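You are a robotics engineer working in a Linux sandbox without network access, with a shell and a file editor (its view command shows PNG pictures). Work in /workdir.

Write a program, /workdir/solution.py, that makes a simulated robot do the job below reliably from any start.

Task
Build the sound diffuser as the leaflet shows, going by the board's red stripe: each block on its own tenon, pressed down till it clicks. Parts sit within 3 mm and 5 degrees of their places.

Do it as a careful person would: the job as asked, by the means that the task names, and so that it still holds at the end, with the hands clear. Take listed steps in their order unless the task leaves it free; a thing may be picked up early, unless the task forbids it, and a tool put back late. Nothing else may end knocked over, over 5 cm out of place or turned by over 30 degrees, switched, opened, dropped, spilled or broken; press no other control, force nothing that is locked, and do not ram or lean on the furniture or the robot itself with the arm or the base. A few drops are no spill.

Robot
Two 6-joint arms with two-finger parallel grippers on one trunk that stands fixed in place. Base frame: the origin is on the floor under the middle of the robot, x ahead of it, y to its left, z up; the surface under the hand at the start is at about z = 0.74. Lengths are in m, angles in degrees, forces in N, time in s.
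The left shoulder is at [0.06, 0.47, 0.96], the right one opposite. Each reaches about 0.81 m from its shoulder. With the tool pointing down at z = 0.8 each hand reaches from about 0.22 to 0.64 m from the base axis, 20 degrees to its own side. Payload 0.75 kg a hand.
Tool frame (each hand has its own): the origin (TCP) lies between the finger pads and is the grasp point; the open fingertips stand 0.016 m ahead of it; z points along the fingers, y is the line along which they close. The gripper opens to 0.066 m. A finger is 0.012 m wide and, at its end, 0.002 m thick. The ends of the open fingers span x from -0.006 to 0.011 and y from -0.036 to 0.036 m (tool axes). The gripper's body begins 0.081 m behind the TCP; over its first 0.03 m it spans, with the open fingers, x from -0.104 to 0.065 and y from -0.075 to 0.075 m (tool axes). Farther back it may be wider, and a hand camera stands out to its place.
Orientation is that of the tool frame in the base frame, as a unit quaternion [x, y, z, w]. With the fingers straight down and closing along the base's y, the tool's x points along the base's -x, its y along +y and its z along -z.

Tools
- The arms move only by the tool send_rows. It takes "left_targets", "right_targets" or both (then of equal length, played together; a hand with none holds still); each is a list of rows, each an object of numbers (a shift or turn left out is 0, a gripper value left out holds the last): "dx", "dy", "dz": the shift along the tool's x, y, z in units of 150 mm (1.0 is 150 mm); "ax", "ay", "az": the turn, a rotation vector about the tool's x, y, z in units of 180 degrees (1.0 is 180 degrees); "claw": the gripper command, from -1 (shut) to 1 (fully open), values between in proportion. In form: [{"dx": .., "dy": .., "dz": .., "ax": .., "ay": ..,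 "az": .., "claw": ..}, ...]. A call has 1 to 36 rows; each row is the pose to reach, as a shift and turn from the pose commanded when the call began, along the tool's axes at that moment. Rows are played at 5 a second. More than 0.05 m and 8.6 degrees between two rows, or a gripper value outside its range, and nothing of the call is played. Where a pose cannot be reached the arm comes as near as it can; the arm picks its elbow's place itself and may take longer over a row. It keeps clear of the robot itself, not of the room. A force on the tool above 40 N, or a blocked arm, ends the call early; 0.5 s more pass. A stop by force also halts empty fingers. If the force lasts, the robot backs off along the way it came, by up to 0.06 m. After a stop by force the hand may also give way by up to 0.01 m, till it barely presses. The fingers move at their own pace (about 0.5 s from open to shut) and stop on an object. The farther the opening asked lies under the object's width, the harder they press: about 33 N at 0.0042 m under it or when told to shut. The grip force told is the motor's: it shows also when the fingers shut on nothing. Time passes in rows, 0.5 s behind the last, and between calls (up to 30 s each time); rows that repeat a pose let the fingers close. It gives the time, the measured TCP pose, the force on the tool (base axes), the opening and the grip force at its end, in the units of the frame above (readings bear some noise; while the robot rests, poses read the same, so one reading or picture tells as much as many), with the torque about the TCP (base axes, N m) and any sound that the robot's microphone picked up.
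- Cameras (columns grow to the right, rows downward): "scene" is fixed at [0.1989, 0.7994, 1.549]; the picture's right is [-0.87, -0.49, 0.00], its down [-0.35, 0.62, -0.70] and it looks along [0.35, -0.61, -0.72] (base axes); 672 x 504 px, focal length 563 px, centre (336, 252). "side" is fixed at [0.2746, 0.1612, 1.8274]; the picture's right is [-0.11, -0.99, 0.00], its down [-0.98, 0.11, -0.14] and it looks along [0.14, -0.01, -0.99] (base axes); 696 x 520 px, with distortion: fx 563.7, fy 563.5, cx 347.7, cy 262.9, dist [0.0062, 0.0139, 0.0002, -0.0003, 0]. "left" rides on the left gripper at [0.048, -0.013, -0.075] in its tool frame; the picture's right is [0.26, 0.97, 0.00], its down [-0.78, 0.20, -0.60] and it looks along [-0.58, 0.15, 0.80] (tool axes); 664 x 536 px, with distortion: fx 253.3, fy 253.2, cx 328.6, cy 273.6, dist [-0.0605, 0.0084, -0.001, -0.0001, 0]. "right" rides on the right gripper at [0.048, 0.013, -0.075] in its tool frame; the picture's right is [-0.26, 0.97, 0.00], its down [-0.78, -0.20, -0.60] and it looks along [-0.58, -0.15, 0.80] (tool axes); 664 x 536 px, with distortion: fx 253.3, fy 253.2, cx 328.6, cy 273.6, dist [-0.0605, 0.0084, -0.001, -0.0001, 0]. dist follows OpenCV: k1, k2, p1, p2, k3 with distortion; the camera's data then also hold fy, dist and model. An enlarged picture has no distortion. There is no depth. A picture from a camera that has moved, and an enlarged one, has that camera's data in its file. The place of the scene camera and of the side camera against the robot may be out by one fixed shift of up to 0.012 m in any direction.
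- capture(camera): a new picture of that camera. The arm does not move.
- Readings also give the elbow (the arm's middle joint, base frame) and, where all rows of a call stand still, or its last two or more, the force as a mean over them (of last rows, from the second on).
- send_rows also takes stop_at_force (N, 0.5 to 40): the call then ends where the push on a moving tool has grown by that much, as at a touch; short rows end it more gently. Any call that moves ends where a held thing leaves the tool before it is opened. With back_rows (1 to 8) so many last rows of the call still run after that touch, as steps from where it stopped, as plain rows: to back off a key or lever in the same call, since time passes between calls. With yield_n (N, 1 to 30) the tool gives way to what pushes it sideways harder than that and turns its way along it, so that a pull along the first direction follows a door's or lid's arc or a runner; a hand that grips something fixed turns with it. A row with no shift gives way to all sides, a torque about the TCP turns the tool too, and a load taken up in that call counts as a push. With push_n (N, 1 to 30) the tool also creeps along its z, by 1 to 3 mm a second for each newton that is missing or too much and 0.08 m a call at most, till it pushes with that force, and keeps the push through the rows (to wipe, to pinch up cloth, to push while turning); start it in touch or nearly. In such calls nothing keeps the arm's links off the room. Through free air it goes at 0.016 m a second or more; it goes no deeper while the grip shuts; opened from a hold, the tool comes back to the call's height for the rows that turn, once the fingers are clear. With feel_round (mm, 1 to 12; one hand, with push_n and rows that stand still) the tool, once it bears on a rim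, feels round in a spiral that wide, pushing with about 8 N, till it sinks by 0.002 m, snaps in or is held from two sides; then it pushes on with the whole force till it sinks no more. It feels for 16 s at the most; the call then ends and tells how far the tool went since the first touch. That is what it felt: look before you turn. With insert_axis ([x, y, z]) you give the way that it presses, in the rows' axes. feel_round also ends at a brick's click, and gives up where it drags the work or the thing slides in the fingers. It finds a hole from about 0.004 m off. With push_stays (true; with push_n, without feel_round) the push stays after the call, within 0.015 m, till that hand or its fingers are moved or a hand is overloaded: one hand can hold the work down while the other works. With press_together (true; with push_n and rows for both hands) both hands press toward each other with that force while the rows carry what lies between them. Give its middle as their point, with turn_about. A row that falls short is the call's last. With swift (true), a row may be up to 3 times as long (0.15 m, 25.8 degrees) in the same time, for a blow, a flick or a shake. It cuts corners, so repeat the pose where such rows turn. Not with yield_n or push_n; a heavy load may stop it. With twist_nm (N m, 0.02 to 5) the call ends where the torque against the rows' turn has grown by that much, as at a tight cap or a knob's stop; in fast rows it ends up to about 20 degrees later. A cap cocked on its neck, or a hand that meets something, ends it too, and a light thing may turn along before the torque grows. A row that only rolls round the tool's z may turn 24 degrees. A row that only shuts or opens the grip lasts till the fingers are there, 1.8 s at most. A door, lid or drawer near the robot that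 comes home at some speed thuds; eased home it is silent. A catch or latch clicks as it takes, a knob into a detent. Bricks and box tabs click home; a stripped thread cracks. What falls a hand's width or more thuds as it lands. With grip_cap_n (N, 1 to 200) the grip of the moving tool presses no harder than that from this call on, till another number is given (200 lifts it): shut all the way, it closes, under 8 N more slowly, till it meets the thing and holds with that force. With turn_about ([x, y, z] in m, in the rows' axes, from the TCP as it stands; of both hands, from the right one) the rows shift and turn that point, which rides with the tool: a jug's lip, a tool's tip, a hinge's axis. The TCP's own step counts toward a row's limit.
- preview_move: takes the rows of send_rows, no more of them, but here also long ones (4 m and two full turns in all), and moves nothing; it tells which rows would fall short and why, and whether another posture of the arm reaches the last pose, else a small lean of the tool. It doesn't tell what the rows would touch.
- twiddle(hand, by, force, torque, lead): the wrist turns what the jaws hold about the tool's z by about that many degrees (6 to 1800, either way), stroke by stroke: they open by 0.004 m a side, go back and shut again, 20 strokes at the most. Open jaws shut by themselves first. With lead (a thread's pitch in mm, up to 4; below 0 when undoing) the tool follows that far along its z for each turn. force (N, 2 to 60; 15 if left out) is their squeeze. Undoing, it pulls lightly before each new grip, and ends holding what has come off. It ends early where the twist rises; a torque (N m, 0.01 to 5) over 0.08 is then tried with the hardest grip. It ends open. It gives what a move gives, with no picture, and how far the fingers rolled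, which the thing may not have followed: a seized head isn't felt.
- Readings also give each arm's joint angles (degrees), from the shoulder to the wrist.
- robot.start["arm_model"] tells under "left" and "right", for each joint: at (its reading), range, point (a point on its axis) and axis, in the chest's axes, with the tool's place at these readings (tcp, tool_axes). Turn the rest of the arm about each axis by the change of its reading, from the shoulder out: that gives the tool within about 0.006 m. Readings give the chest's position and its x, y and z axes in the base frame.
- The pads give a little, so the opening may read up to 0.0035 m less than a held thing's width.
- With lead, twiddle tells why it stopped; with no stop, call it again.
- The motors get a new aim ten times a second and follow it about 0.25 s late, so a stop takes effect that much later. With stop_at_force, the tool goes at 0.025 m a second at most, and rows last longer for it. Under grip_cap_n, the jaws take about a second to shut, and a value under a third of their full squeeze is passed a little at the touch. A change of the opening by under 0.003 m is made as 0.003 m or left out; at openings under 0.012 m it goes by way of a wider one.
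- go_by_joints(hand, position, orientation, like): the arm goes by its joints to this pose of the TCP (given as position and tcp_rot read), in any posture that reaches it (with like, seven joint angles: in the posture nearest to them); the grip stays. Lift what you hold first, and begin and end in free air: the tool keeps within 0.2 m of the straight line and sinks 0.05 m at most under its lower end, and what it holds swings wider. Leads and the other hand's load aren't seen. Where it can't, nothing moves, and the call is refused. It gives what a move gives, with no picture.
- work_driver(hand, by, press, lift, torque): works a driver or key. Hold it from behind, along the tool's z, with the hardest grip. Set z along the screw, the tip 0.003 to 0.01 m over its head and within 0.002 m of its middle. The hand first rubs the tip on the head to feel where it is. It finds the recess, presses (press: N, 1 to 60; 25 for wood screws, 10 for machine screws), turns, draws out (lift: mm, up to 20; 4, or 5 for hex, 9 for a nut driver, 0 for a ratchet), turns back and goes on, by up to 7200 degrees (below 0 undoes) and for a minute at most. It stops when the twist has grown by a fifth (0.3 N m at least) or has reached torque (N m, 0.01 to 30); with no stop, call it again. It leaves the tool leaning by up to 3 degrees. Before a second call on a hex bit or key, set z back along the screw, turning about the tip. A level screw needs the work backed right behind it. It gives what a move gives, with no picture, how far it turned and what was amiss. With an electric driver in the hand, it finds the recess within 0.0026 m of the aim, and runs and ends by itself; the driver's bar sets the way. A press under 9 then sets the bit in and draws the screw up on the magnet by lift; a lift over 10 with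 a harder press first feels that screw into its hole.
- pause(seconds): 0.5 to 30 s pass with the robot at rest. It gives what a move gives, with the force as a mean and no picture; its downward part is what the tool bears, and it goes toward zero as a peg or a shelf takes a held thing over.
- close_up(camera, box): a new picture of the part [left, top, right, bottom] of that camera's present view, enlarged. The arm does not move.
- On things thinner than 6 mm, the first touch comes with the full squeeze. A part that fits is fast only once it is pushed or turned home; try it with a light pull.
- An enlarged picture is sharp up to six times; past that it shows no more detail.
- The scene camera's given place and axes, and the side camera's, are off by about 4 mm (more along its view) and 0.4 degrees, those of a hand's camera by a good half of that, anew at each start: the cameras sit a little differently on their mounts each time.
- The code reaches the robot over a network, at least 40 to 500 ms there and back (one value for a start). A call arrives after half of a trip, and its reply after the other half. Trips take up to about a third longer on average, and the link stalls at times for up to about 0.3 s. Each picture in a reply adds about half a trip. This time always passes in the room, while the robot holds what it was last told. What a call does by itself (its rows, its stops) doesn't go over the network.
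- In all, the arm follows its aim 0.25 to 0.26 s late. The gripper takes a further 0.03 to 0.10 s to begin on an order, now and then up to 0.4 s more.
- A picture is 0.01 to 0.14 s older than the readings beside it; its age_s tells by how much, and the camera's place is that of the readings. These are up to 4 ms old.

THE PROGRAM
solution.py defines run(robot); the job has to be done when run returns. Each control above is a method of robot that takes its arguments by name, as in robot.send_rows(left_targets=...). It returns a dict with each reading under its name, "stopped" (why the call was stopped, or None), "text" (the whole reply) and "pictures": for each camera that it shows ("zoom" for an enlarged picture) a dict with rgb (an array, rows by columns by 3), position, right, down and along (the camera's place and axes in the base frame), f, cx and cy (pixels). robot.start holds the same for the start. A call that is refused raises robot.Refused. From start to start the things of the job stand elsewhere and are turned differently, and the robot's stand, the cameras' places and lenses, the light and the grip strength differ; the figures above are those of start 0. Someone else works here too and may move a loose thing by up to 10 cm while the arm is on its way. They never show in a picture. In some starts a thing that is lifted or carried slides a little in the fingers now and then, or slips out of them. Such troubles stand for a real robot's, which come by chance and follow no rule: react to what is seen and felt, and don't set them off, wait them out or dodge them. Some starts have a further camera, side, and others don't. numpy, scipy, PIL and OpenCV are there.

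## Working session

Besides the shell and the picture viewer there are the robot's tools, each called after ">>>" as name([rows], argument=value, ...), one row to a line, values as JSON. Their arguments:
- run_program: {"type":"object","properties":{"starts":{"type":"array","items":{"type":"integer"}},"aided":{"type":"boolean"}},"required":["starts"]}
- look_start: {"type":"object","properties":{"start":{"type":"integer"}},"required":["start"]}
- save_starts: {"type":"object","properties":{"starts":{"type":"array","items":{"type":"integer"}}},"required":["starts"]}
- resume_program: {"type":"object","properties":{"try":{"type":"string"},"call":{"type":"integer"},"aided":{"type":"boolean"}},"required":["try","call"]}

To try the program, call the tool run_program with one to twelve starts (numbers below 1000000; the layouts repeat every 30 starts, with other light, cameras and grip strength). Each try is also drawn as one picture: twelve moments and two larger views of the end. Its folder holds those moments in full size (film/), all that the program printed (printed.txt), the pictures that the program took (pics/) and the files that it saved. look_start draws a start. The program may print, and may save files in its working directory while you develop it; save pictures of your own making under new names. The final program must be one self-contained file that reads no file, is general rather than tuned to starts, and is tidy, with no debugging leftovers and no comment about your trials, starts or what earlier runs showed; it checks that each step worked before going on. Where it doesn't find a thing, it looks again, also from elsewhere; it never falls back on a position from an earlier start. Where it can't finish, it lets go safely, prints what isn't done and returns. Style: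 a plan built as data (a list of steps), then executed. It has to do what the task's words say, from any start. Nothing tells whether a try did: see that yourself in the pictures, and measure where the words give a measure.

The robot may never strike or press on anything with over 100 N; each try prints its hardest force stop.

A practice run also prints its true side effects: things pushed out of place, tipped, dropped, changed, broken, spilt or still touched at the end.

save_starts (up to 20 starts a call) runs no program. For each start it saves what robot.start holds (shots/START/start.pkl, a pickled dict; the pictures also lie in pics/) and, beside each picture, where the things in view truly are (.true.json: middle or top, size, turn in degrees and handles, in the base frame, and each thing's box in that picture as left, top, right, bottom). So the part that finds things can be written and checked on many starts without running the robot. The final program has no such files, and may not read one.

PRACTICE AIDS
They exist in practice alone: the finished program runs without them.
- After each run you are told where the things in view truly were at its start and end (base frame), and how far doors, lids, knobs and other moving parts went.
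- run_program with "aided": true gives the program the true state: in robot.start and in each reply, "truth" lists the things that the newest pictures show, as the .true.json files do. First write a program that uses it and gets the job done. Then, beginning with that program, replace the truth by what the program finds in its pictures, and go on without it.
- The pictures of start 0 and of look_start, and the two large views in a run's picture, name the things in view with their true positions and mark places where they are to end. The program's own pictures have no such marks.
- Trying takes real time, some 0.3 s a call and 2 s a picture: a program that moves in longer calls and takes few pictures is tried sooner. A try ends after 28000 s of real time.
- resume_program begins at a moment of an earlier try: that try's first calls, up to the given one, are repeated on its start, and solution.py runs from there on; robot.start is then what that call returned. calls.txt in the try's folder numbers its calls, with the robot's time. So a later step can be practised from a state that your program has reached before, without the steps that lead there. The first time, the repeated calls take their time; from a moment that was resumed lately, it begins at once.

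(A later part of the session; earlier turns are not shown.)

View /workdir/view/m.png

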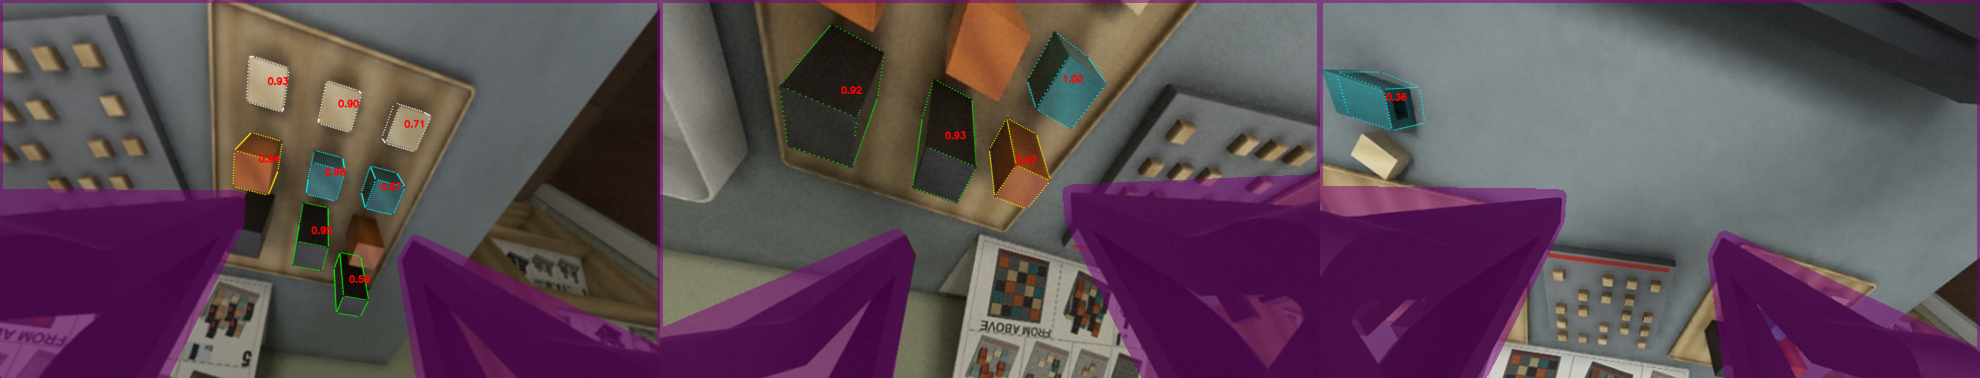

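```bash
cd /workdir && ls && cat build.sh && cat src/10_geometry.py src/20_arm.py
```

```text
__pycache__
build.sh
dev.py
exp.py
lib.py
mont.py
offline.py
old
pics
runs
shots
solution.py
src
start0
t_blocks.py
truth.py
view
#!/bin/sh
# build.sh [extra files]: sources + dev + extras -> solution.py ; lib.py = sources only
cd /workdir; cat src/*.py > lib.py; cat lib.py "$@" > solution.py; python3 -m py_compile solution.py
import itertools
from dataclasses import dataclass, field

import cv2
import numpy as np
from scipy.spatial.transform import Rotation

MM = 0.001
DEG = np.pi / 180


class Trouble(Exception):
    """A step did not come off; the message says what was seen or felt."""


# ---------------------------------------------------------------- geometry


def rot(vector):
    return cv2.Rodrigues(np.array(vector, float))[0]


def rot_y(angle):
    c, s = np.cos(angle), np.sin(angle)
    return np.array([[c, 0, s], [0, 1, 0], [-s, 0, c]])


def rot_z(angle):
    c, s = np.cos(angle), np.sin(angle)
    return np.array([[c, -s, 0], [s, c, 0], [0, 0, 1]])


def rotvec(R):
    return Rotation.from_matrix(R).as_rotvec()


def frame(R=np.eye(3), p=(0, 0, 0)):
    M = np.eye(4)
    M[:3, :3], M[:3, 3] = R, p
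    return M


def inv(M):
    return frame(M[:3, :3].T, -M[:3, :3].T @ M[:3, 3])


def apply(M, points):
    return np.asarray(points) @ M[:3, :3].T + M[:3, 3]


def raised(M, dz):
    return frame(p=(0, 0, dz)) @ M


def nudged(M, twist):
    """M shifted by twist[:3] and turned about its own origin by twist[3:], in its parent's axes."""
    return frame(rot(twist[3:]) @ M[:3, :3], M[:3, 3] + twist[:3])


def gap(A, B):
    """The twist that nudges B onto A."""
    return np.r_[A[:3, 3] - B[:3, 3], rotvec(A[:3, :3] @ B[:3, :3].T)]


def yaw_of(M):
    return np.arctan2(M[1, 0], M[0, 0])


def tilt_of(M):
    return np.arccos(np.clip(M[2, 2], -1, 1))


def wrap(angle, period=2 * np.pi):
    return (angle + period / 2) % period - period / 2


def norm(v):
    return np.linalg.norm(v, axis=-1)


def tool_down(p, yaw=0.0, lean=0.0):
    """Tool pose at p, its camera looking along the heading yaw, its fingers leaning that way by lean."""
    return frame(rot_z(yaw) @ rot_y(np.pi - lean), p)


# ---------------------------------------------------------------- the arms

JOINTS = [0, 1, 3, 4, 5, 6]
FULL_OPENING = 66 * MM


class Linkage:
    """Closed-form kinematics of a six-joint arm with a spherical wrist."""

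    def __init__(self, start, side):
        model = start["arm_model"][side]
        points = np.array(model["point"]) + start["chest position"]
        tcp = np.add(model["tcp"], start["chest position"])
        self.shoulder, elbow, wrist = points[1], points[3], points[5]
        self.upper, self.fore, self.hand = norm(elbow - self.shoulder), norm(wrist - elbow), norm(tcp - wrist)
        self.bend = np.arccos((elbow - self.shoulder)[2] / self.upper) - model["at"][1] * DEG
        mirror = np.sign(model["axis"][0][2])
        self.signs = np.array([mirror, 1, 1, mirror, 1, mirror])
        self.low, self.high = np.array(model["range"])[JOINTS].T * DEG + [[3 * DEG], [-3 * DEG]]
        self.low[2], self.low[4] = self.bend + 10 * DEG, 12 * DEG

    def pose(self, q):
        base = rot_z(q[0])
        forearm = base @ rot_y(q[1] + q[2])
        R = forearm @ rot_z(q[3]) @ rot_y(q[4]) @ rot_z(q[5])
        upper = base @ rot_y(q[1] + self.bend)
        return frame(R, self.shoulder + self.upper * upper[:, 2] + self.fore * forearm[:, 2] + self.hand * R[:, 2])

    def jacobian(self, q):
        here = self.pose(q)
        return np.array([gap(self.pose(q + 1e-5 * unit), here) for unit in np.eye(6)]).T / 1e-5

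    def joints(self, M):
        d = M[:3, 3] - self.hand * M[:3, 2] - self.shoulder
        cosine = (d @ d - self.upper**2 - self.fore**2) / (2 * self.upper * self.fore)
        elbow = np.arccos(np.clip(cosine, -1, 1))
        inner = np.arctan2(self.fore * np.sin(elbow), self.upper + self.fore * np.cos(elbow))
        base, upper = np.arctan2(d[1], d[0]), np.arctan2(norm(d[:2]), d[2]) - inner
        W = (rot_z(base) @ rot_y(upper + elbow)).T @ M[:3, :3]
        wrist = np.arctan2(W[1, 2], W[0, 2]), np.arccos(np.clip(W[2, 2], -1, 1)), np.arctan2(W[2, 1], -W[2, 0])
        return np.array([base, upper - self.bend, elbow + self.bend, *wrist])

    def reaches(self, M):
        q = self.joints(M)
        return bool(np.all((q > self.low) & (q < self.high)) and abs(q[3]) < 100 * DEG)


class Slack:
    """How far each joint stays from its aim: a sag, and friction against the way it last went."""

    def __init__(self):
        self.sag = np.array([0, 0.4, -0.15, 0, 0.15, 0]) * DEG
        self.friction = np.array([0.16, 1.05, 0.42, 0.17, 0.2, 0.22]) * DEG
        self.doubt = np.array([np.diag([(0.3 * DEG) ** 2, (0.25 * f) ** 2]) for f in self.friction])

    def aim(self, q, way):
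        return q - self.sag + self.friction * way

    def learn(self, aim, q, way, travel):
        """One Kalman step a joint; way is 0 for a joint that stood still."""
        for j, lag in enumerate(q - aim):
            self.doubt[j] += np.diag([0.5 * DEG, 0.2 * self.friction[j]]) ** 2 * (0.002 + travel**2)
            held_back = abs(lag - self.sag[j]) > self.friction[j]
            side = way[j] or (np.sign(self.sag[j] - lag) if held_back else 0)
            if side:
                h = np.array([1, -side])
                gain = self.doubt[j] @ h / (h @ self.doubt[j] @ h + (0.12 * DEG) ** 2)
                step = gain * (lag - self.sag[j] + side * self.friction[j])
                self.sag[j] += step[0]
                self.friction[j] = np.clip(self.friction[j] + step[1], 0.05 * DEG, 2.5 * DEG)
                self.doubt[j] -= np.outer(gain, h @ self.doubt[j])


def camera_pose(picture):
    axes = np.stack([picture["right"], picture["down"], picture["along"]], 1)
    return frame(Rotation.from_matrix(axes).as_matrix(), picture["position"])


class Arm:
    """One arm. Poses given to it and by it are true poses: readings corrected by the joint offsets."""

    def __init__(self, robot, side):
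        self.robot, self.side = robot, side
        self.links, self.slack = Linkage(robot.start, side), Slack()
        self.offsets = np.zeros(6)
        self.take(robot.start)
        self.commanded = self.links.pose(self.q)
        self.mount_as_told = inv(self.commanded) @ camera_pose(robot.start["pictures"][side])
        self.mount = self.mount_as_told
        self.opening = FULL_OPENING
        self.clicks = 0

    def take(self, reply):
        """Keeps a reply's readings; the told pose sharpens the coarsely rounded joint angles."""
        told = frame(Rotation.from_quat(reply[self.side + "_tcp_rot"]).as_matrix(), reply[self.side + "_position"])
        q = np.array(reply[self.side + "_joint angles"])[JOINTS] * self.links.signs * DEG
        weight = 0.035 * DEG / np.repeat([0.12 * MM, 0.055 * DEG], 3)
        J = self.links.jacobian(q) * weight[:, None]
        self.q = q + np.linalg.solve(J.T @ J + np.eye(6), J.T @ (gap(told, self.links.pose(q)) * weight))
        self.width = reply[self.side + "_grip_width"]
        self.force = np.array(reply[self.side + "_ft_force"])

    @property
    def pose(self):
        return self.links.pose(self.q + self.offsets)

    def route(self, goals, stride):
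        """Joint readings, one set a row, along straight lines through the goals."""
        rows, start = [], self.pose
        for goal in goals:
            a, b = self.links.joints(start), self.links.joints(goal)
            turn = abs(b - a) @ [1, 0, 0, 1, 0, 1] + abs((b - a) @ [0, 1, 1, 0, 1, 0])
            fine = int(turn / (2 * DEG)) + 2
            Rs = [self.links.pose(a + (b - a) * t)[:3, :3] for t in np.linspace(0, 1, fine)]
            swing = sum(norm(rotvec(R.T @ S)) for R, S in zip(Rs, Rs[1:]))
            count = int(max(norm(goal[:3, 3] - start[:3, 3]) / stride, swing / (7 * DEG))) + 1
            for t in np.arange(1, count + 1) / count:
                R = self.links.pose(a + (b - a) * t)[:3, :3]
                rows.append(self.links.joints(frame(R, start[:3, 3] * (1 - t) + goal[:3, 3] * t)) - self.offsets)
            start = goal
        return np.array(rows)

    def play(self, poses):
        """Sends commanded poses, adding rows where two lie too far apart."""
        rows, last = [], self.commanded
        for M in poses:
            step = gap(M, last)
            count = int(max(norm(step[:3]) / (49 * MM), norm(step[3:]) / (8.4 * DEG))) + 1
            rows += [nudged(last, step * (i + 1) / count) for i in range(count)]
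            last = M
        claw = 2 * self.opening / FULL_OPENING - 1
        for first in range(0, len(rows), 36):
            targets = []
            for M in rows[first : first + 36]:
                D = inv(self.commanded) @ M
                values = np.r_[D[:3, 3] / 0.15, rotvec(D[:3, :3]) / np.pi, claw]
                targets.append(dict(zip(("dx", "dy", "dz", "ax", "ay", "az", "claw"), values.tolist())))
            reply = self.robot.send_rows(**{self.side + "_targets": targets})
            self.take(reply)
            self.commanded = M
            self.clicks += any(word in str(reply.get("heard")) for word in ("snap", "click"))
            if reply["stopped"]:
                self.commanded = self.links.pose(self.q)
                raise Trouble(reply["stopped"])

    def move(self, *goals, stride=40 * MM, free=True):
        """Goes through the goals, aiming past each joint's friction. free: nothing is in touch."""
        before = self.q
        rows = self.route(goals, stride)
        ways = np.clip(np.diff(np.vstack([before, rows]), axis=0) / (0.06 * DEG), -1, 1)
        aims = self.slack.aim(rows, ways)
        self.play([self.links.pose(q) for q in aims])
        if free:
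            went = self.q - (before if len(rows) == 1 else rows[-2] - ways[-1] * DEG * (abs(ways[-1]) == 1))
            sliding = (abs(went) > 0.1 * DEG) & (abs(self.q - before) > 0.1 * DEG) & (went * ways[-1] > 0)
            self.slack.learn(aims[-1], self.q, np.sign(went) * sliding, norm(self.q[:3] - before[:3]))

    def grip(self, opening):
        self.opening = opening
        self.play([self.commanded])

    def outlook(self, point, distance, yaw, least_lean=0.0):
        """A pose from which the hand camera sees the point clear of the fingers, or None."""
        ray = np.array([-np.sin(12 * DEG), 0, np.cos(12 * DEG)])
        for lean in np.arange(least_lean, 61 * DEG, 5 * DEG):
            M = tool_down(point, yaw, lean) @ frame(p=-distance * ray - self.mount[:3, 3])
            if self.links.reaches(M):
                return M
        return None
```

```bash
cd /workdir && cat src/30_things.py src/40_view.py
```

```text
# ---------------------------------------------------------------- the things

TABLE = 740 * MM
TRAY_FLOOR = TABLE + 4 * MM
TRAY_RIM = TABLE + 14 * MM
BOARD_TOP = TABLE + 22 * MM
WORKSPACE = np.array([[0.20, -0.45], [0.74, 0.80]])

SIDE = 35 * MM
PITCH = 37 * MM
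TENON_SIDE, TENON_HEIGHT = 16 * MM, 11 * MM
HEIGHTS = {"cream": 24 * MM, "teal": 48 * MM, "orange": 72 * MM, "black": 96 * MM}  # in the leaflet's order
CELLS = list(itertools.product(range(5), range(5)))  # (row, column); the stripe runs along row 4
CORNERS = np.array(list(itertools.product((-1, 1), repeat=3)))


@dataclass(eq=False)
class Box:
    pose: np.ndarray  # of its middle
    half: np.ndarray

    def corners(self):
        return apply(self.pose, CORNERS * self.half)


def standing_box(pose, x, y, z):
    """The box that spans these (low, high) ranges in the given frame."""
    spans = np.array([x, y, z])
    return Box(pose @ frame(p=spans.mean(1)), np.diff(spans)[:, 0] / 2)


def edges_of(rings, rounding=0.0, creases=False, spacing=2 * MM):
    """Points on the edges of a solid made of stacked rectangles (half x, half y, z).

    A row holds the point, its edge's direction, the two faces' normals, and (rounding, creases, spacing).
    """
    V = np.array([[(-x, -y, z), (x, -y, z), (x, y, z), (-x, y, z)] for x, y, z in rings])
    sides = np.cross(np.roll(V, -1, 1)[:-1] - V[:-1], V[1:] - V[:-1])
    N = np.vstack([[[(0, 0, -1)] * 4], sides / norm(sides)[..., None], [[(0, 0, 1)] * 4]])
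    lines = [(V[i, j], V[i, (j + 1) % 4], N[i, j], N[i + 1, j]) for i in range(len(V)) for j in range(4)]
    lines += [(V[i - 1, j], V[i, j], N[i, j], N[i, j - 1]) for i in range(1, len(V)) for j in range(4)]
    rows = []
    for a, b, one, other in lines:
        count = int(norm(b - a) / spacing)
        for t in np.arange(1, count) / max(count, 1):
            rows.append((a + (b - a) * t, (b - a) / norm(b - a), one, other, (rounding, creases, spacing)))
    return np.array(rows)


def block_edges(height, rounding=0.8 * MM):
    x, z = SIDE / 2 - rounding, height / 2 - rounding
    return edges_of([(x, x, -z), (x, x, z)], rounding, True, 2.5 * MM)


def shifted(edges, p):
    return edges + np.vstack([p, np.zeros((4, 3))])


BLOCK_EDGES = {kind: block_edges(height) for kind, height in HEIGHTS.items()}
TENON_EDGES = edges_of(np.array([(8, 8, 0), (8, 8, 8.8), (6.5, 6.5, 11)]) * MM)
STRIPE_MIDDLE = np.array([0, -104.3, 0]) * MM
STRIPE_EDGES = shifted(edges_of(np.array([(90.5, 4, 0), (90.5, 4, 0.2)]) * MM, spacing=3 * MM), STRIPE_MIDDLE)


@dataclass(eq=False)
class Block:
    """Its pose is that of its middle, with z pointing from the socket end to the plain end."""

    kind: str
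    pose: np.ndarray
    ends_known: bool = False
    merit: float = 1.0  # how well the picture that last showed it bore it out

    @property
    def height(self):
        return HEIGHTS[self.kind]

    @property
    def at(self):
        return self.pose[:3, 3]

    @property
    def upright(self):
        return tilt_of(self.pose) < 20 * DEG

    def box(self):
        return Box(self.pose, np.array([SIDE, SIDE, self.height]) / 2)


@dataclass(eq=False)
class Board:
    """Its pose is that of the middle cell on its top face, with y pointing away from the stripe."""

    pose: np.ndarray
    pattern: dict  # cell: kind of block
    filled: set = field(default_factory=set)

    @staticmethod
    def spot(cell, z=0.0):
        return np.array([(cell[1] - 2) * PITCH, (2 - cell[0]) * PITCH, z])

    def seat(self, cell):
        """The block of this cell as it stands when it is home."""
        kind = self.pattern[cell]
        return Block(kind, self.pose @ frame(p=self.spot(cell, HEIGHTS[kind] / 2)), True)

    def slab(self):
        return standing_box(self.pose, (-0.1, 0.1), (-0.112, 0.1), (TABLE - BOARD_TOP, 0))

    def part(self, cell):
        if cell in self.filled:
            return self.seat(cell).box()
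        span = (-TENON_SIDE / 2, TENON_SIDE / 2)
        return standing_box(self.pose @ frame(p=self.spot(cell)), span, span, (0, TENON_HEIGHT))

    def parts(self, but=None):
        return [self.part(cell) for cell in self.pattern if cell != but]

    def edges(self):
        rows = [STRIPE_EDGES]
        for cell, kind in self.pattern.items():
            if cell in self.filled:
                rows.append(shifted(BLOCK_EDGES[kind], self.spot(cell, HEIGHTS[kind] / 2)))
            else:
                rows.append(shifted(TENON_EDGES, self.spot(cell)))
        return np.vstack(rows)


# A finger as cross-sections in tool axes: z, x from, x to, and y from, y to beyond half the opening.
FINGER = np.array([(16, -1.5, 9.5, 0, 2.5), (-35, -21, 20, 4, 24), (-52, -27, 28, 6, 29), (-76, -22, 22, 6, 29)]) * MM


def finger_corners(opening, sign):
    return np.array([(x, sign * (opening / 2 + y), z) for z, *s in FINGER for x in s[:2] for y in s[2:]])


# ---------------------------------------------------------------- pictures


def ramp(x, zero, one):
    return np.clip((x - zero) / (one - zero), 0, 1)


def tones(rgb):
    """Log brightness, warmth (red against blue) and greenness of each pixel."""
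    mix = np.array([[1 / 3, 1 / 3, 1 / 3], [1, 0, -1], [-0.5, 1, -0.5]])
    return cv2.transform(cv2.log(cv2.GaussianBlur(rgb.astype(np.float32), (0, 0), 0.7) + 12), mix)


COLOURS = {
    "red": lambda light, warm, green: ramp(warm, 0.45, 0.7) * ramp(green, -0.15, -0.3),
    "wood": lambda light, warm, green: ramp(warm, 0.22, 0.38) * ramp(green, -0.06, 0.0),
    "cream": lambda light, warm, green: ramp(warm, 0.16, 0.24) * ramp(warm - 0.15 * light, 0.48, 0.38) * ramp(light, -0.6, -0.3),
    "teal": lambda light, warm, green: ramp(green - 0.2 * warm, 0.04, 0.12),
    "orange": lambda light, warm, green: ramp(warm, 0.6, 0.8) * ramp(green, -0.3, -0.2),
    "black": lambda light, warm, green: ramp(light + 1.5 * np.maximum(warm - 0.14, 0), -0.05, -0.3) * ramp(green - 0.2 * warm, 0.1, 0.04),
}


def sample(image, pixels, outside=None):
    """The image's values at these pixels, which may come in any shape."""
    flat = pixels.reshape(-1, 2).astype(np.float32)
    rows = np.vstack([flat, np.zeros((-len(flat) % 256 or 256, 2), np.float32)]).reshape(-1, 256, 2)
    border = cv2.BORDER_REPLICATE if outside is None else cv2.BORDER_CONSTANT
    values = cv2.remap(image, rows, None, cv2.INTER_LINEAR, borderMode=border, borderValue=outside or 0)
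    return values.reshape(-1, *image.shape[2:])[: len(flat)].reshape(*pixels.shape[:-1], *image.shape[2:])


def hidden(eye, points, boxes, grown=0.0):
    """Which of the points lie behind one of the boxes."""
    out = np.zeros(len(points), bool)
    for box in boxes:
        R, half = box.pose[:3, :3], box.half + grown
        start, rays = (eye - box.pose[:3, 3]) @ R, (points - eye) @ R + 1e-12
        a, b = (-half - start) / rays, (half - start) / rays
        near, far = np.minimum(a, b).T, np.maximum(a, b).T
        enter = np.maximum(np.maximum(near[0], near[1]), np.maximum(near[2], 0))
        out |= enter < np.minimum(np.minimum(far[0], far[1]), np.minimum(far[2], 1))
    return out


class View:
    """An undistorted picture with its camera's pose, its colours taken relative to the table's."""

    def __init__(self, picture, pose=None, covers=()):
        rgb, self.f = picture["rgb"], picture["f"]
        self.centre = np.array([picture["cx"], picture["cy"]]) - 0.5
        if "dist" in picture:
            K = np.array([[self.f, 0, self.centre[0]], [0, self.f, self.centre[1]], [0, 0, 1]])
            lens = K.copy()
            lens[1, 1] = picture["fy"]
            rgb = cv2.undistort(rgb, lens, np.array(picture["dist"]), None, K)
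        self.rgb = rgb
        self.pose = camera_pose(picture) if pose is None else pose
        self.clear = np.zeros(rgb.shape[:2], np.float32)
        self.clear[3:-3, 3:-3] = 1
        for points in covers:
            self.cover(self.clear, points, 0, 7)
        self.tone = tones(rgb)
        self.tone -= self.table_tone()
        self.likenesses = {}

    @property
    def eye(self):
        return self.pose[:3, 3]

    def pixels(self, points):
        C = apply(inv(self.pose), points)
        return C[..., :2] / np.maximum(C[..., 2:], 4 * MM) * self.f + self.centre

    def on_level(self, pixels, z):
        rays = np.concatenate([(pixels - self.centre) / self.f, np.ones_like(pixels[..., :1])], -1) @ self.pose[:3, :3].T
        return self.eye + rays * (z - self.eye[2]) / np.minimum(rays[..., 2:], -1e-3)

    def cover(self, image, points, value, rim=0):
        hull = cv2.convexHull(np.round(self.pixels(points) * 4).astype(np.int32))
        cv2.fillConvexPoly(image, hull, value, shift=2)
        if rim:
            cv2.polylines(image, [hull], True, value, rim, shift=2)

    def sees(self, points):
        return sample(self.clear, self.pixels(points), 0) > 0.99

    def table_tone(self):
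        """The commonest bright, nearly grey tone where the table should be."""
        pixels = np.argwhere(self.clear[::6, ::6])[:, ::-1] * 6.0
        ground = self.on_level(pixels, TABLE)[:, :2]
        inside = np.all((ground > WORKSPACE[0]) & (ground < WORKSPACE[1]), axis=1)
        tone = sample(self.tone, pixels[inside] if inside.sum() > 200 else pixels)
        grey = tone[(abs(tone[:, 1] + 0.1) < 0.35) & (tone[:, 0] > 3.9)]
        grey = grey if len(grey) > 20 else tone
        return np.array([np.percentile(grey[:, 0], 65), np.percentile(grey[:, 1], 40), np.median(grey[:, 2])], np.float32)

    def likeness(self, name):
        """From 0 to 1 for each pixel: how well it suits the named colour."""
        if name not in self.likenesses:
            self.likenesses[name] = COLOURS[name](*cv2.split(self.tone)) * self.clear
        return self.likenesses[name]

    def rectified(self, image, plane, step, size):
        """The image as laid on the plane's x and y, size pixels square round its origin."""
        C = (inv(self.pose) @ plane)[:3]
        K = np.array([[self.f, 0, self.centre[0]], [0, self.f, self.centre[1]], [0, 0, 1]])
        H = K @ np.c_[C[:, 0] * step, C[:, 1] * step, C[:, 3] - (C[:, 0] + C[:, 1]) * step * (size // 2)]
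        return cv2.warpPerspective(image, H, (size, size), flags=cv2.INTER_LINEAR | cv2.WARP_INVERSE_MAP)


# ---------------------------------------------------------------- fitting models to edges

EDGE_WEIGHTS = np.array([1.0, 2.0, 2.5], np.float32)


@dataclass
class Fit:
    pose: np.ndarray
    information: np.ndarray  # about a nudge of the pose
    support: float  # the share of the edges in view that were found
    seen: float  # their length in pixels


def edges_in_view(view, edges, pose, own, others):
    """The edge rows that the camera should see, and their points in the model's frame."""
    point, along, one, other, extra = edges.transpose(1, 0, 2)
    sight = apply(inv(pose), view.eye) - point
    sight /= norm(sight)[:, None]
    a, b = (sight * one).sum(1), (sight * other).sum(1)
    outline = a * b < 0
    out = np.where(outline[:, None], np.cross(along, sight), one + other)
    out *= (np.sign((out * (one + other)).sum(1)) / (norm(out) + 1e-9))[:, None]
    point = point + out * extra[:, :1]
    keep = np.flatnonzero(outline | ((np.minimum(a, b) > 0.12) & (extra[:, 1] > 0)))
    keep = keep[view.sees(apply(pose, point[keep]))]
    keep = keep[~hidden(view.eye, apply(pose, point[keep]), others, 1.5 * MM)]
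    eye = apply(inv(pose), view.eye)
    lifted = point[keep] + sight[keep] * 4 * MM + out[keep] * 0.5 * MM
    keep = keep[~hidden(eye, lifted, own, -0.3 * MM)]
    return edges[keep], point[keep]


def fit(view, edges, guess, spread, others=(), own=(), reach=4.0, light=1.0):
    """Draws a model onto the picture's edges, from the guess, which is off by about spread.

    others are boxes that may hide it, own its own boxes in its frame; reach is the search width in pixels.
    """
    pose, stiffness = guess, np.diag(np.array(spread, float) ** -2)
    widths = [*np.geomspace(reach, 0.8, int(3 + 2 * np.log2(reach))), 0.8]
    for turn, width in enumerate(widths):
        if turn % 3 == 0:
            rows, points = edges_in_view(view, edges, pose, own, others)
            if len(rows) < 8:
                return Fit(guess, np.zeros((6, 6)), 0.0, 0.0)
        P = apply(pose, points)
        pixels = view.pixels(P)
        step = view.pixels(P + rows[:, 1] @ pose[:3, :3].T * rows[:, 4, 2:]) - pixels
        normal = step[:, ::-1] * (1, -1) / (norm(step)[:, None] + 1e-9)
        offsets = np.arange(-int(2.5 * width) - 4, int(2.5 * width) + 5)
        profile = sample(view.tone, pixels[:, None] + offsets[:, None] * normal[:, None])
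        edge = norm((profile[:, 2:] - profile[:, :-2]) * EDGE_WEIGHTS * (light, 1, 1))
        before, middle, after = edge[:, :-2], edge[:, 1:-1], edge[:, 2:]
        peak = (middle >= after) & (middle > before)
        place = np.where(peak, offsets[2:-2] + 0.5 * (before - after) / np.minimum(before - 2 * middle + after, -1e-9), 0)
        vote = peak * middle**2 / (middle**2 + 0.15**2) * np.exp(-0.5 * (place / width) ** 2)
        total = vote.sum(1)
        miss, length = (vote * place).sum(1) / (total + 1e-9), np.minimum(norm(step), 4)
        weight = total / (total + 0.2) * length / 3 / max(1.0, width / 2) ** 2
        C = apply(inv(view.pose), P)
        slope = np.c_[normal, -(normal * C[:, :2]).sum(1) / C[:, 2]] * view.f / C[:, 2:] @ view.pose[:3, :3].T
        J = np.c_[slope, np.cross(P - pose[:3, 3], slope)]
        information = J.T @ (J * weight[:, None])
        pose = nudged(pose, np.linalg.solve(information + stiffness, J.T @ (weight * miss) + stiffness @ gap(guess, pose)))
    return Fit(pose, information, float(np.minimum(total, 1) @ length / length.sum()), float(length.sum()))


def spread(xy, z, tilt, yaw):
    return np.array([xy * MM, xy * MM, z * MM, tilt * DEG, tilt * DEG, yaw * DEG])
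```

```bash
cd /workdir && cat src/50_board.py src/55_blocks.py; cat dev.py exp.py offline.py truth.py
```

```text
# ---------------------------------------------------------------- finding the board


def level_grid(z, step, area=WORKSPACE):
    x, y = np.meshgrid(*(np.arange(a, b, step) for a, b in area.T), indexing="ij")
    return np.dstack([x, y, np.full_like(x, z)])


def search_board(view, board):
    """The board's rough pose anywhere on the table, and how well the picture's colours bear it out."""
    step, border = 4 * MM, 40
    marks = [("red", STRIPE_MIDDLE + (x, 0, 0), 1.0) for x in np.linspace(-0.08, 0.08, 7)]
    for cell in CELLS:
        if cell in board.filled:
            marks.append((board.pattern[cell], board.spot(cell, HEIGHTS[board.pattern[cell]]), 1.0))
        else:
            marks.append(("wood", board.spot(cell, TENON_HEIGHT), 1.0 if cell in board.pattern else -1.0))
        if max(cell) < 4 and not board.filled:
            marks.append(("wood", board.spot(np.add(cell, 0.5), TENON_HEIGHT), -1.0))
    maps = {}
    for name, z in {(name, p[2]) for name, p, _ in marks}:
        likeness = sample(view.likeness(name), view.pixels(level_grid(BOARD_TOP + z, step)), 0)
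        if name == "red":
            likeness = cv2.dilate(likeness, np.ones((3, 3)))
        maps[name, z] = np.pad(cv2.GaussianBlur(likeness, (0, 0), 0.8), border)
    rows, columns = np.subtract(maps["red", 0].shape, 2 * border)
    best = (-np.inf, None)
    for yaw in np.arange(-180, 180, 4) * DEG:
        score = np.zeros((rows, columns), np.float32)
        for name, p, weight in marks:
            i, j = np.round((rot_z(yaw) @ p)[:2] / step).astype(int) + border
            score += weight * maps[name, p[2]][i : i + rows, j : j + columns]
        if score.max() > best[0]:
            xy = WORKSPACE[0] + step * np.array(np.unravel_index(score.argmax(), score.shape))
            best = (score.max(), frame(rot_z(yaw), (*xy, BOARD_TOP)))
    return best[1], best[0] / sum(weight for _, _, weight in marks if weight > 0)


def fit_board(view, board, guess, doubt, others=(), reach=4.0):
    own = Board(np.eye(4), board.pattern, board.filled).parts()
    return fit(view, board.edges(), guess, doubt, others, own, reach, light=1.0 if board.filled else 0.3)


# ---------------------------------------------------------------- calibrating an arm


def level(M, z):
    return frame(rot_z(yaw_of(M)), (M[0, 3], M[1, 3], z))


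def calibrate(arm, sights, board_pose, board_doubt):
    """Sets the arm's joint offsets and camera mount so that its sights of the board agree.

    A sight is (joint readings, the camera pose assumed for it, its Fit). Returns the board's pose and the misfit.
    """
    doubt = np.r_[np.array([0.4, 0.8, 0.8, 2, 2, 2]) * DEG, [2 * MM] * 3, [0.25 * DEG] * 3, board_doubt]
    measured = []
    for q, camera, found in sights:
        lever = np.eye(6)
        lever[:3, 3:] = np.cross(np.eye(3), found.pose[:3, 3] - camera[:3, 3]).T
        noise = np.linalg.inv(found.information + np.eye(6)) + lever @ np.diag(spread(0.4, 0.4, 0.1, 0.1) ** 2) @ lever.T
        measured.append((q, inv(camera) @ found.pose, np.linalg.inv(np.linalg.cholesky(noise))))

    def unpack(x):
        x = x * doubt
        return x[:6], nudged(arm.mount_as_told, x[6:12]), nudged(board_pose, np.r_[x[12:14], 0, 0, 0, x[14]])

    def misses(x):
        offsets, mount, pose = unpack(x)
        return np.concatenate([x] + [W @ gap(arm.links.pose(q + offsets) @ mount @ Z, pose) for q, Z, W in measured])

    x = np.zeros(len(doubt))
    for _ in range(3):
        here = misses(x)
        J = np.array([misses(x + 1e-4 * unit) - here for unit in np.eye(len(x))]).T / 1e-4
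        x -= np.linalg.lstsq(J, here, rcond=None)[0]
    arm.offsets, arm.mount, pose = unpack(x)
    return pose, float(np.sqrt(np.mean(misses(x)[len(x) :] ** 2)))


# ---------------------------------------------------------------- finding blocks

LYING = rot_y(np.pi / 2)


def face_points(block, axis, sign, inset=4 * MM, count=5):
    """A grid of points on one of the block's faces."""
    half = block.box().half
    spans = [[sign * h] if i == axis else np.linspace(inset - h, h - inset, count) for i, h in enumerate(half)]
    return apply(block.pose, list(itertools.product(*spans)))


def top_points(block):
    axis = np.argmax(abs(block.pose[2, :3]))
    return face_points(block, axis, np.sign(block.pose[2, axis]))


def slid(image, dx, dy):
    return cv2.warpAffine(image, np.array([[1.0, 0, -dx], [0, 1.0, -dy]]), image.shape[::-1])


def block_candidates(view, centre, radius, floor):
    """(score, block) for rectangles of the right colour and size at the heights of the blocks' upper faces."""
    step = 2.5 * MM
    size = int(2 * radius / step)
    levels = [(height, [(kind, SIDE, np.eye(3))]) for kind, height in HEIGHTS.items()]
    levels.append((SIDE, [(kind, height, LYING) for kind, height in HEIGHTS.items()]))
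    found = []
    for rise, shapes in levels:
        best = {kind: np.zeros((2, size, size), np.float32) for kind, _, _ in shapes}
        for yaw in np.arange(0, 90, 6) * DEG:
            plane = frame(rot_z(yaw), (*centre[:2], floor + rise))
            tone = view.rectified(view.tone, plane, step, size)
            walls = []
            for dx, dy in ((1, 0), (0, 1)):
                change = cv2.blur(cv2.Sobel(tone, -1, dx, dy, ksize=1), (1 + 9 * dy, 1 + 9 * dx))
                power = cv2.transform(change * change, EDGE_WEIGHTS[None] ** 2)
                walls.append(cv2.log(power / (power + 0.3**2) + 0.03))
            for kind, length, posture in shapes:
                colour = view.rectified(view.likeness(kind), plane, step, size)
                for quarter in range(1 + (length != SIDE)):
                    x, y = np.roll([length, SIDE], quarter) / step / 2
                    fill = cv2.blur(colour, (int(2 * x) - 2, int(2 * y) - 2))
                    if fill.max() < 0.5:
                        continue
                    sides = slid(walls[0], x, 0) + slid(walls[0], -x, 0) + slid(walls[1], 0, y) + slid(walls[1], 0, -y)
                    score = cv2.exp(sides / 4) * ramp(fill, 0.35, 0.85)
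                    back = cv2.getRotationMatrix2D((size // 2, size // 2), -yaw / DEG, 1)
                    score = cv2.warpAffine(score, back, (size, size), flags=cv2.INTER_NEAREST)
                    better = score > best[kind][0]
                    best[kind][0][better], best[kind][1][better] = score[better], yaw + quarter * np.pi / 2
        for kind, _, posture in shapes:
            score, yaws = best[kind]
            for i, j in np.argwhere((score > 0.3) & (score == cv2.dilate(score, np.ones((7, 7))))):
                xy = centre[:2] + (np.array([j, i]) - size // 2) * step
                if np.all((xy > WORKSPACE[0]) & (xy < WORKSPACE[1])):
                    found.append((score[i, j], Block(kind, frame(rot_z(yaws[i, j]) @ posture, (*xy, floor + rise / 2)))))
    return sorted(found, key=lambda item: -item[0])


def looks_right(view, block, others):
    """From 0 to 1: whether the upper face is of one even, fitting colour and the other faces suit it."""
    rim = view.pixels(np.delete(top_points(block), [6, 7, 8, 11, 12, 13, 16, 17, 18], 0))
    light = sample(view.tone, rim)[:, 0]
    merit = ramp(np.ptp(np.percentile(light, [10, 90])), 0.5, 0.22) * ramp(sample(view.likeness(block.kind), rim).mean(), 0.3, 0.75)
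    flanks = []
    for axis, sign in itertools.product(range(3), (-1, 1)):
        face, normal = face_points(block, axis, sign), block.pose[:3, axis] * sign
        sight = view.eye - face.mean(0)
        if normal[2] < 0.7 and normal @ sight > 0.2 * norm(sight):
            flanks += list(face[view.sees(face) & ~hidden(view.eye, face, others, 2 * MM)])
    if len(flanks) > 8:
        pixels = view.pixels(np.array(flanks))
        colour = sample(view.likeness("wood" if block.kind == "cream" else block.kind), pixels).mean()
        shade = np.median(light) - np.median(sample(view.tone, pixels)[:, 0])
        merit *= ramp(colour, -0.2, 0.5) * ramp(shade, -0.25, 0.15)
    return merit


def settle_ends(view, block, others=()):
    """Looks for the socket in the end that faces the camera, and turns the block's z to suit."""
    for sign in (-1, 1):
        sight = view.eye - apply(block.pose, (0, 0, sign * block.height / 2))
        middle, rim = face_points(block, 2, sign, 12 * MM), face_points(block, 2, sign, 4 * MM, 2)
        facing = sign * block.pose[:3, 2] @ sight / norm(sight)
        points = np.vstack([middle, rim])
        if facing < 0.35 or facing * view.f / norm(sight) < 400 or not view.sees(points).all() or hidden(view.eye, points, others).any():
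            continue
        shade = np.median(sample(view.tone, view.pixels(rim))[:, 0]) - np.percentile(sample(view.tone, view.pixels(middle))[:, 0], 30)
        block.shade = shade
        if shade > 0.22 or shade < 0.12:
            if (shade > 0.22) == (sign > 0):
                block.pose = block.pose @ frame(rot_y(np.pi))
            block.ends_known = True
        return


def overlap(one, other):
    """Whether two boxes take up much the same room."""
    inner = [np.vstack([apply(b.pose, CORNERS * (b.half - 6 * MM)), b.pose[:3, 3]]) for b in (one, other)]
    return any(np.all(abs(apply(inv(b.pose), p)) < b.half, axis=1).any() for b, p in zip((other, one), inner))


def clash(view, one, other):
    """Whether the two cannot both be what the picture shows."""
    if norm(one.at - other.at) > 0.16:
        return False
    covered = max(hidden(view.eye, top_points(a), [b.box()]).mean() for a, b in ((one, other), (other, one)))
    return covered > 0.3 or overlap(one.box(), other.box())


def find_blocks(view, centre, radius, known=(), floor=TABLE + 2 * MM):
    """The loose blocks that show within the radius; known are the boxes of things already accounted for."""
    rivals = []
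    for score, block in block_candidates(view, centre, radius, floor):
        top, sight = top_points(block), view.eye - block.at
        in_view = view.sees(top).all() and sight[2] > 0.5 * norm(sight) and hidden(view.eye, top, known).mean() < 0.2
        if in_view and not any(overlap(block.box(), box) for box in known) and looks_right(view, block, known) > 0.05:
            rivals.append((score, block))
    chosen = []
    for _ in range(2):  # the second time round, the blocks first chosen may hide parts of others
        ranked = []
        for score, rough in rivals[:40]:
            others = [*known, *(b.box() for b in chosen if not clash(view, b, rough))]
            others = [box for box in others if norm(box.pose[:3, 3] - rough.at) < 0.16]
            found = fit(view, BLOCK_EDGES[rough.kind], rough.pose, spread(4, 2.5, 1, 5), others, reach=3)
            block = Block(rough.kind, found.pose)
            block.merit = np.sqrt(score) * ramp(found.support, 0.25, 0.75) * looks_right(view, block, others)
            ranked.append((block, score, rough))
        ranked.sort(key=lambda item: -item[0].merit)
        rivals, chosen = [(score, rough) for block, score, rough in ranked if block.merit > 0.08], []
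        for block, _, _ in ranked:
            if block.merit > 0.3 and not any(clash(view, block, b) for b in chosen):
                chosen.append(block)
    for block in chosen:
        settle_ends(view, block, [*known, *(b.box() for b in chosen if b is not block)])
    return chosen


# ==== dev only
import pickle, time
np.set_printoptions(precision=2, suppress=True, linewidth=200)
_LOG = open('log.txt', 'a')
def log(*a): print(*a, file=_LOG, flush=True)
def run(robot):
    A={s:Arm(robot,s) for s in('left','right')}; rec=[]; tr=robot.start['truth']; seen={}
    def note(t):
        for x in t: seen[(x['name'],tuple(x['centre']))]=x
    note(tr)
    B=np.array([t for t in tr if 'board' in t['name']][0]['centre'])
    def look(a,tag,p,d,yaw,lean=0):
        M=a.outlook(p,d,yaw*DEG,lean*DEG)
        if M is None: log('no',a.side,tag); return
        if M[2,3]<0.89: M=raised(M,0.89-M[2,3])
        if not a.links.reaches(M): log('no2',a.side,tag); return
        a.move(M); r=robot.capture(camera=a.side); note(r['truth'])
        rec.append(dict(tag=tag,side=a.side,pic=r['pictures'][a.side],q=a.q,w=a.width)); log(a.side,tag,M[:3,3],(np.pi-tilt_of(M))/DEG,a.q/DEG,gap(a.pose,M)[:3]/MM,a.force)
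    L,R=A['left'],A['right']
    R.move(tool_down([0.33,-0.38,1.05],0.2))
    look(L,'strip',[0.31,0.3,0.74],0.33,0); look(L,'board',B,0.28,-20,10)
    look(L,'board',B,0.24,50); look(L,'board',B,0.24,-100); look(L,'board',B,0.2,-35,25)
    look(L,'leaf',[B[0]*0+0.72,B[1]-0.05,0.8],0.33,-10,35)
    look(L,'tray',[0.5,B[1]+0.25,0.78],0.3,0,5); look(L,'tray',[0.61,B[1]+0.25,0.8],0.25,0,10)
    L.move(tool_down([0.33,0.5,1.05],0))
    r=robot.capture(camera='scene'); note(r['truth']); rec.append(dict(tag='scene',side='scene',pic=r['pictures']['scene']))
    look(R,'strip',[0.33,-0.15,0.74],0.33,0); look(R,'tray',[0.52,B[1]-0.27,0.78],0.3,10,5)
    look(R,'board',B,0.36,55,20); look(R,'board',B,0.36,20,20); look(R,'board',B,0.36,95,20)
    look(R,'tray',[0.57,B[1]-0.25,0.8],0.22,40,10)
    t=[t for t in seen.values() if 'short' in t['name'] and t['centre'][2]<0.765]
    if t:
        c=np.array(t[0]['centre']); look(R,'lying',c,0.2,t[0]['yaw'],20); look(R,'lying',c,0.2,t[0]['yaw']+90,20)
    pickle.dump(dict(rec=rec,truth=list(seen.values()),start={k:v for k,v in robot.start.items()}),open('rec.pkl','wb'))
import sys,pickle,glob,time; sys.path.insert(0,'/workdir')
from lib import *
from mont import mont
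np.set_printoptions(precision=2, suppress=True, linewidth=200)
PAT={(i,j):dict(C='cream',T='teal',O='orange',K='black')[c] for i,r in enumerate(['O.TKC','CKO.T','TC.OK','.OKC.','KTC.O']) for j,c in enumerate(r) if c!='.'}
KIND=dict(low='cream',short='teal',medium='orange',tall='black')
class Fake:
    def __init__(s,start): s.start=start
def true_board(tr):
    t=[t for t in tr if 'board' in t['name']][0]; return frame(rot_z(t['yaw']*DEG),(*t['centre'][:2],BOARD_TOP))@frame(p=(0,.006,0))
def true_blocks(tr):
    return [Block(KIND[t['name'].split()[0]],frame(rot_z(t['yaw']*DEG)@(rot_y(np.pi/2) if t['tilt']>45 else np.eye(3)),t['centre'])) for t in tr if 'block' in t['name']]
def mkview(a,r):
    M=a.links.pose(r['q']+a.offsets); return View(r['pic'],M@a.mount,[apply(M,finger_corners(r['w'],s)) for s in(-1,1)])
def canvas(v,k=2):
    im=cv2.resize(v.rgb[...,::-1],None,fx=k,fy=k,interpolation=cv2.INTER_CUBIC); c=cv2.resize(v.clear,None,fx=k,fy=k); im[c<.5]=im[c<.5]//2+np.uint8([60,0,60]); return im
def dots(im,v,edges,pose,own=(),others=(),col=(0,255,0),k=2):
    _,P=edges_in_view(v,edges,pose,own,others)
    for u in (v.pixels(apply(pose,P))+.5)*k-.5: cv2.circle(im,(int(u[0]*16),int(u[1]*16)),10,col,-1,cv2.LINE_AA,4)
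    return im
def calibrated(f,show=None,verbose=False):
    d=pickle.load(open(f,'rb')); A={s:Arm(Fake(d['start']),s) for s in('left','right')}; TB=true_board(d['truth']); board=Board(None,PAT)
    for s,a in A.items():
        sights=[]
        for r in d['rec']:
            if r['side']!=s or r['tag']!='board': continue
            v=mkview(a,r); t=time.time(); g,sc=search_board(v,board); t1=time.time(); F=fit_board(v,board,g,spread(10,10,4,4),reach=5); t2=time.time()
            if verbose: print(s,'search %.2f'%sc,gap(g,TB)/spread(1,1,1,1),'fit %.2f %d'%(F.support,F.seen),gap(F.pose,TB)/spread(1,1,1,1),'%.2f %.2f'%(t1-t,t2-t1))
            if show is not None: show.append(dots(canvas(v),v,board.edges(),F.pose,Board(np.eye(4),PAT).parts())[:700])
            if F.support<.4: continue
            sights.append((r['q'],v.pose,F))
            P,m=calibrate(a,sights,level(F.pose,BOARD_TOP) if s=='left' else board.pose,[.05,.05,.2] if s=='left' else [.002,.002,.3*DEG])
            if s=='left': board.pose=P
        if verbose: print('  cal',a.offsets/DEG,gap(a.mount,a.mount_as_told)/spread(1,1,1,1),'misfit %.2f'%m,(gap(P,TB)/spread(1,1,1,1))[[0,1,5]])
    return d,A,board
import json,glob,pickle
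import numpy as np
def things(s):
    out={}
    for f in glob.glob(f'shots/{s}/pics/*.true.json'):
        for t in json.load(open(f))['things']:
            out[(t['name'],tuple(t['centre']))]=t
    return list(out.values())
def start(s): return pickle.load(open(f'shots/{s}/start.pkl','rb'))
```

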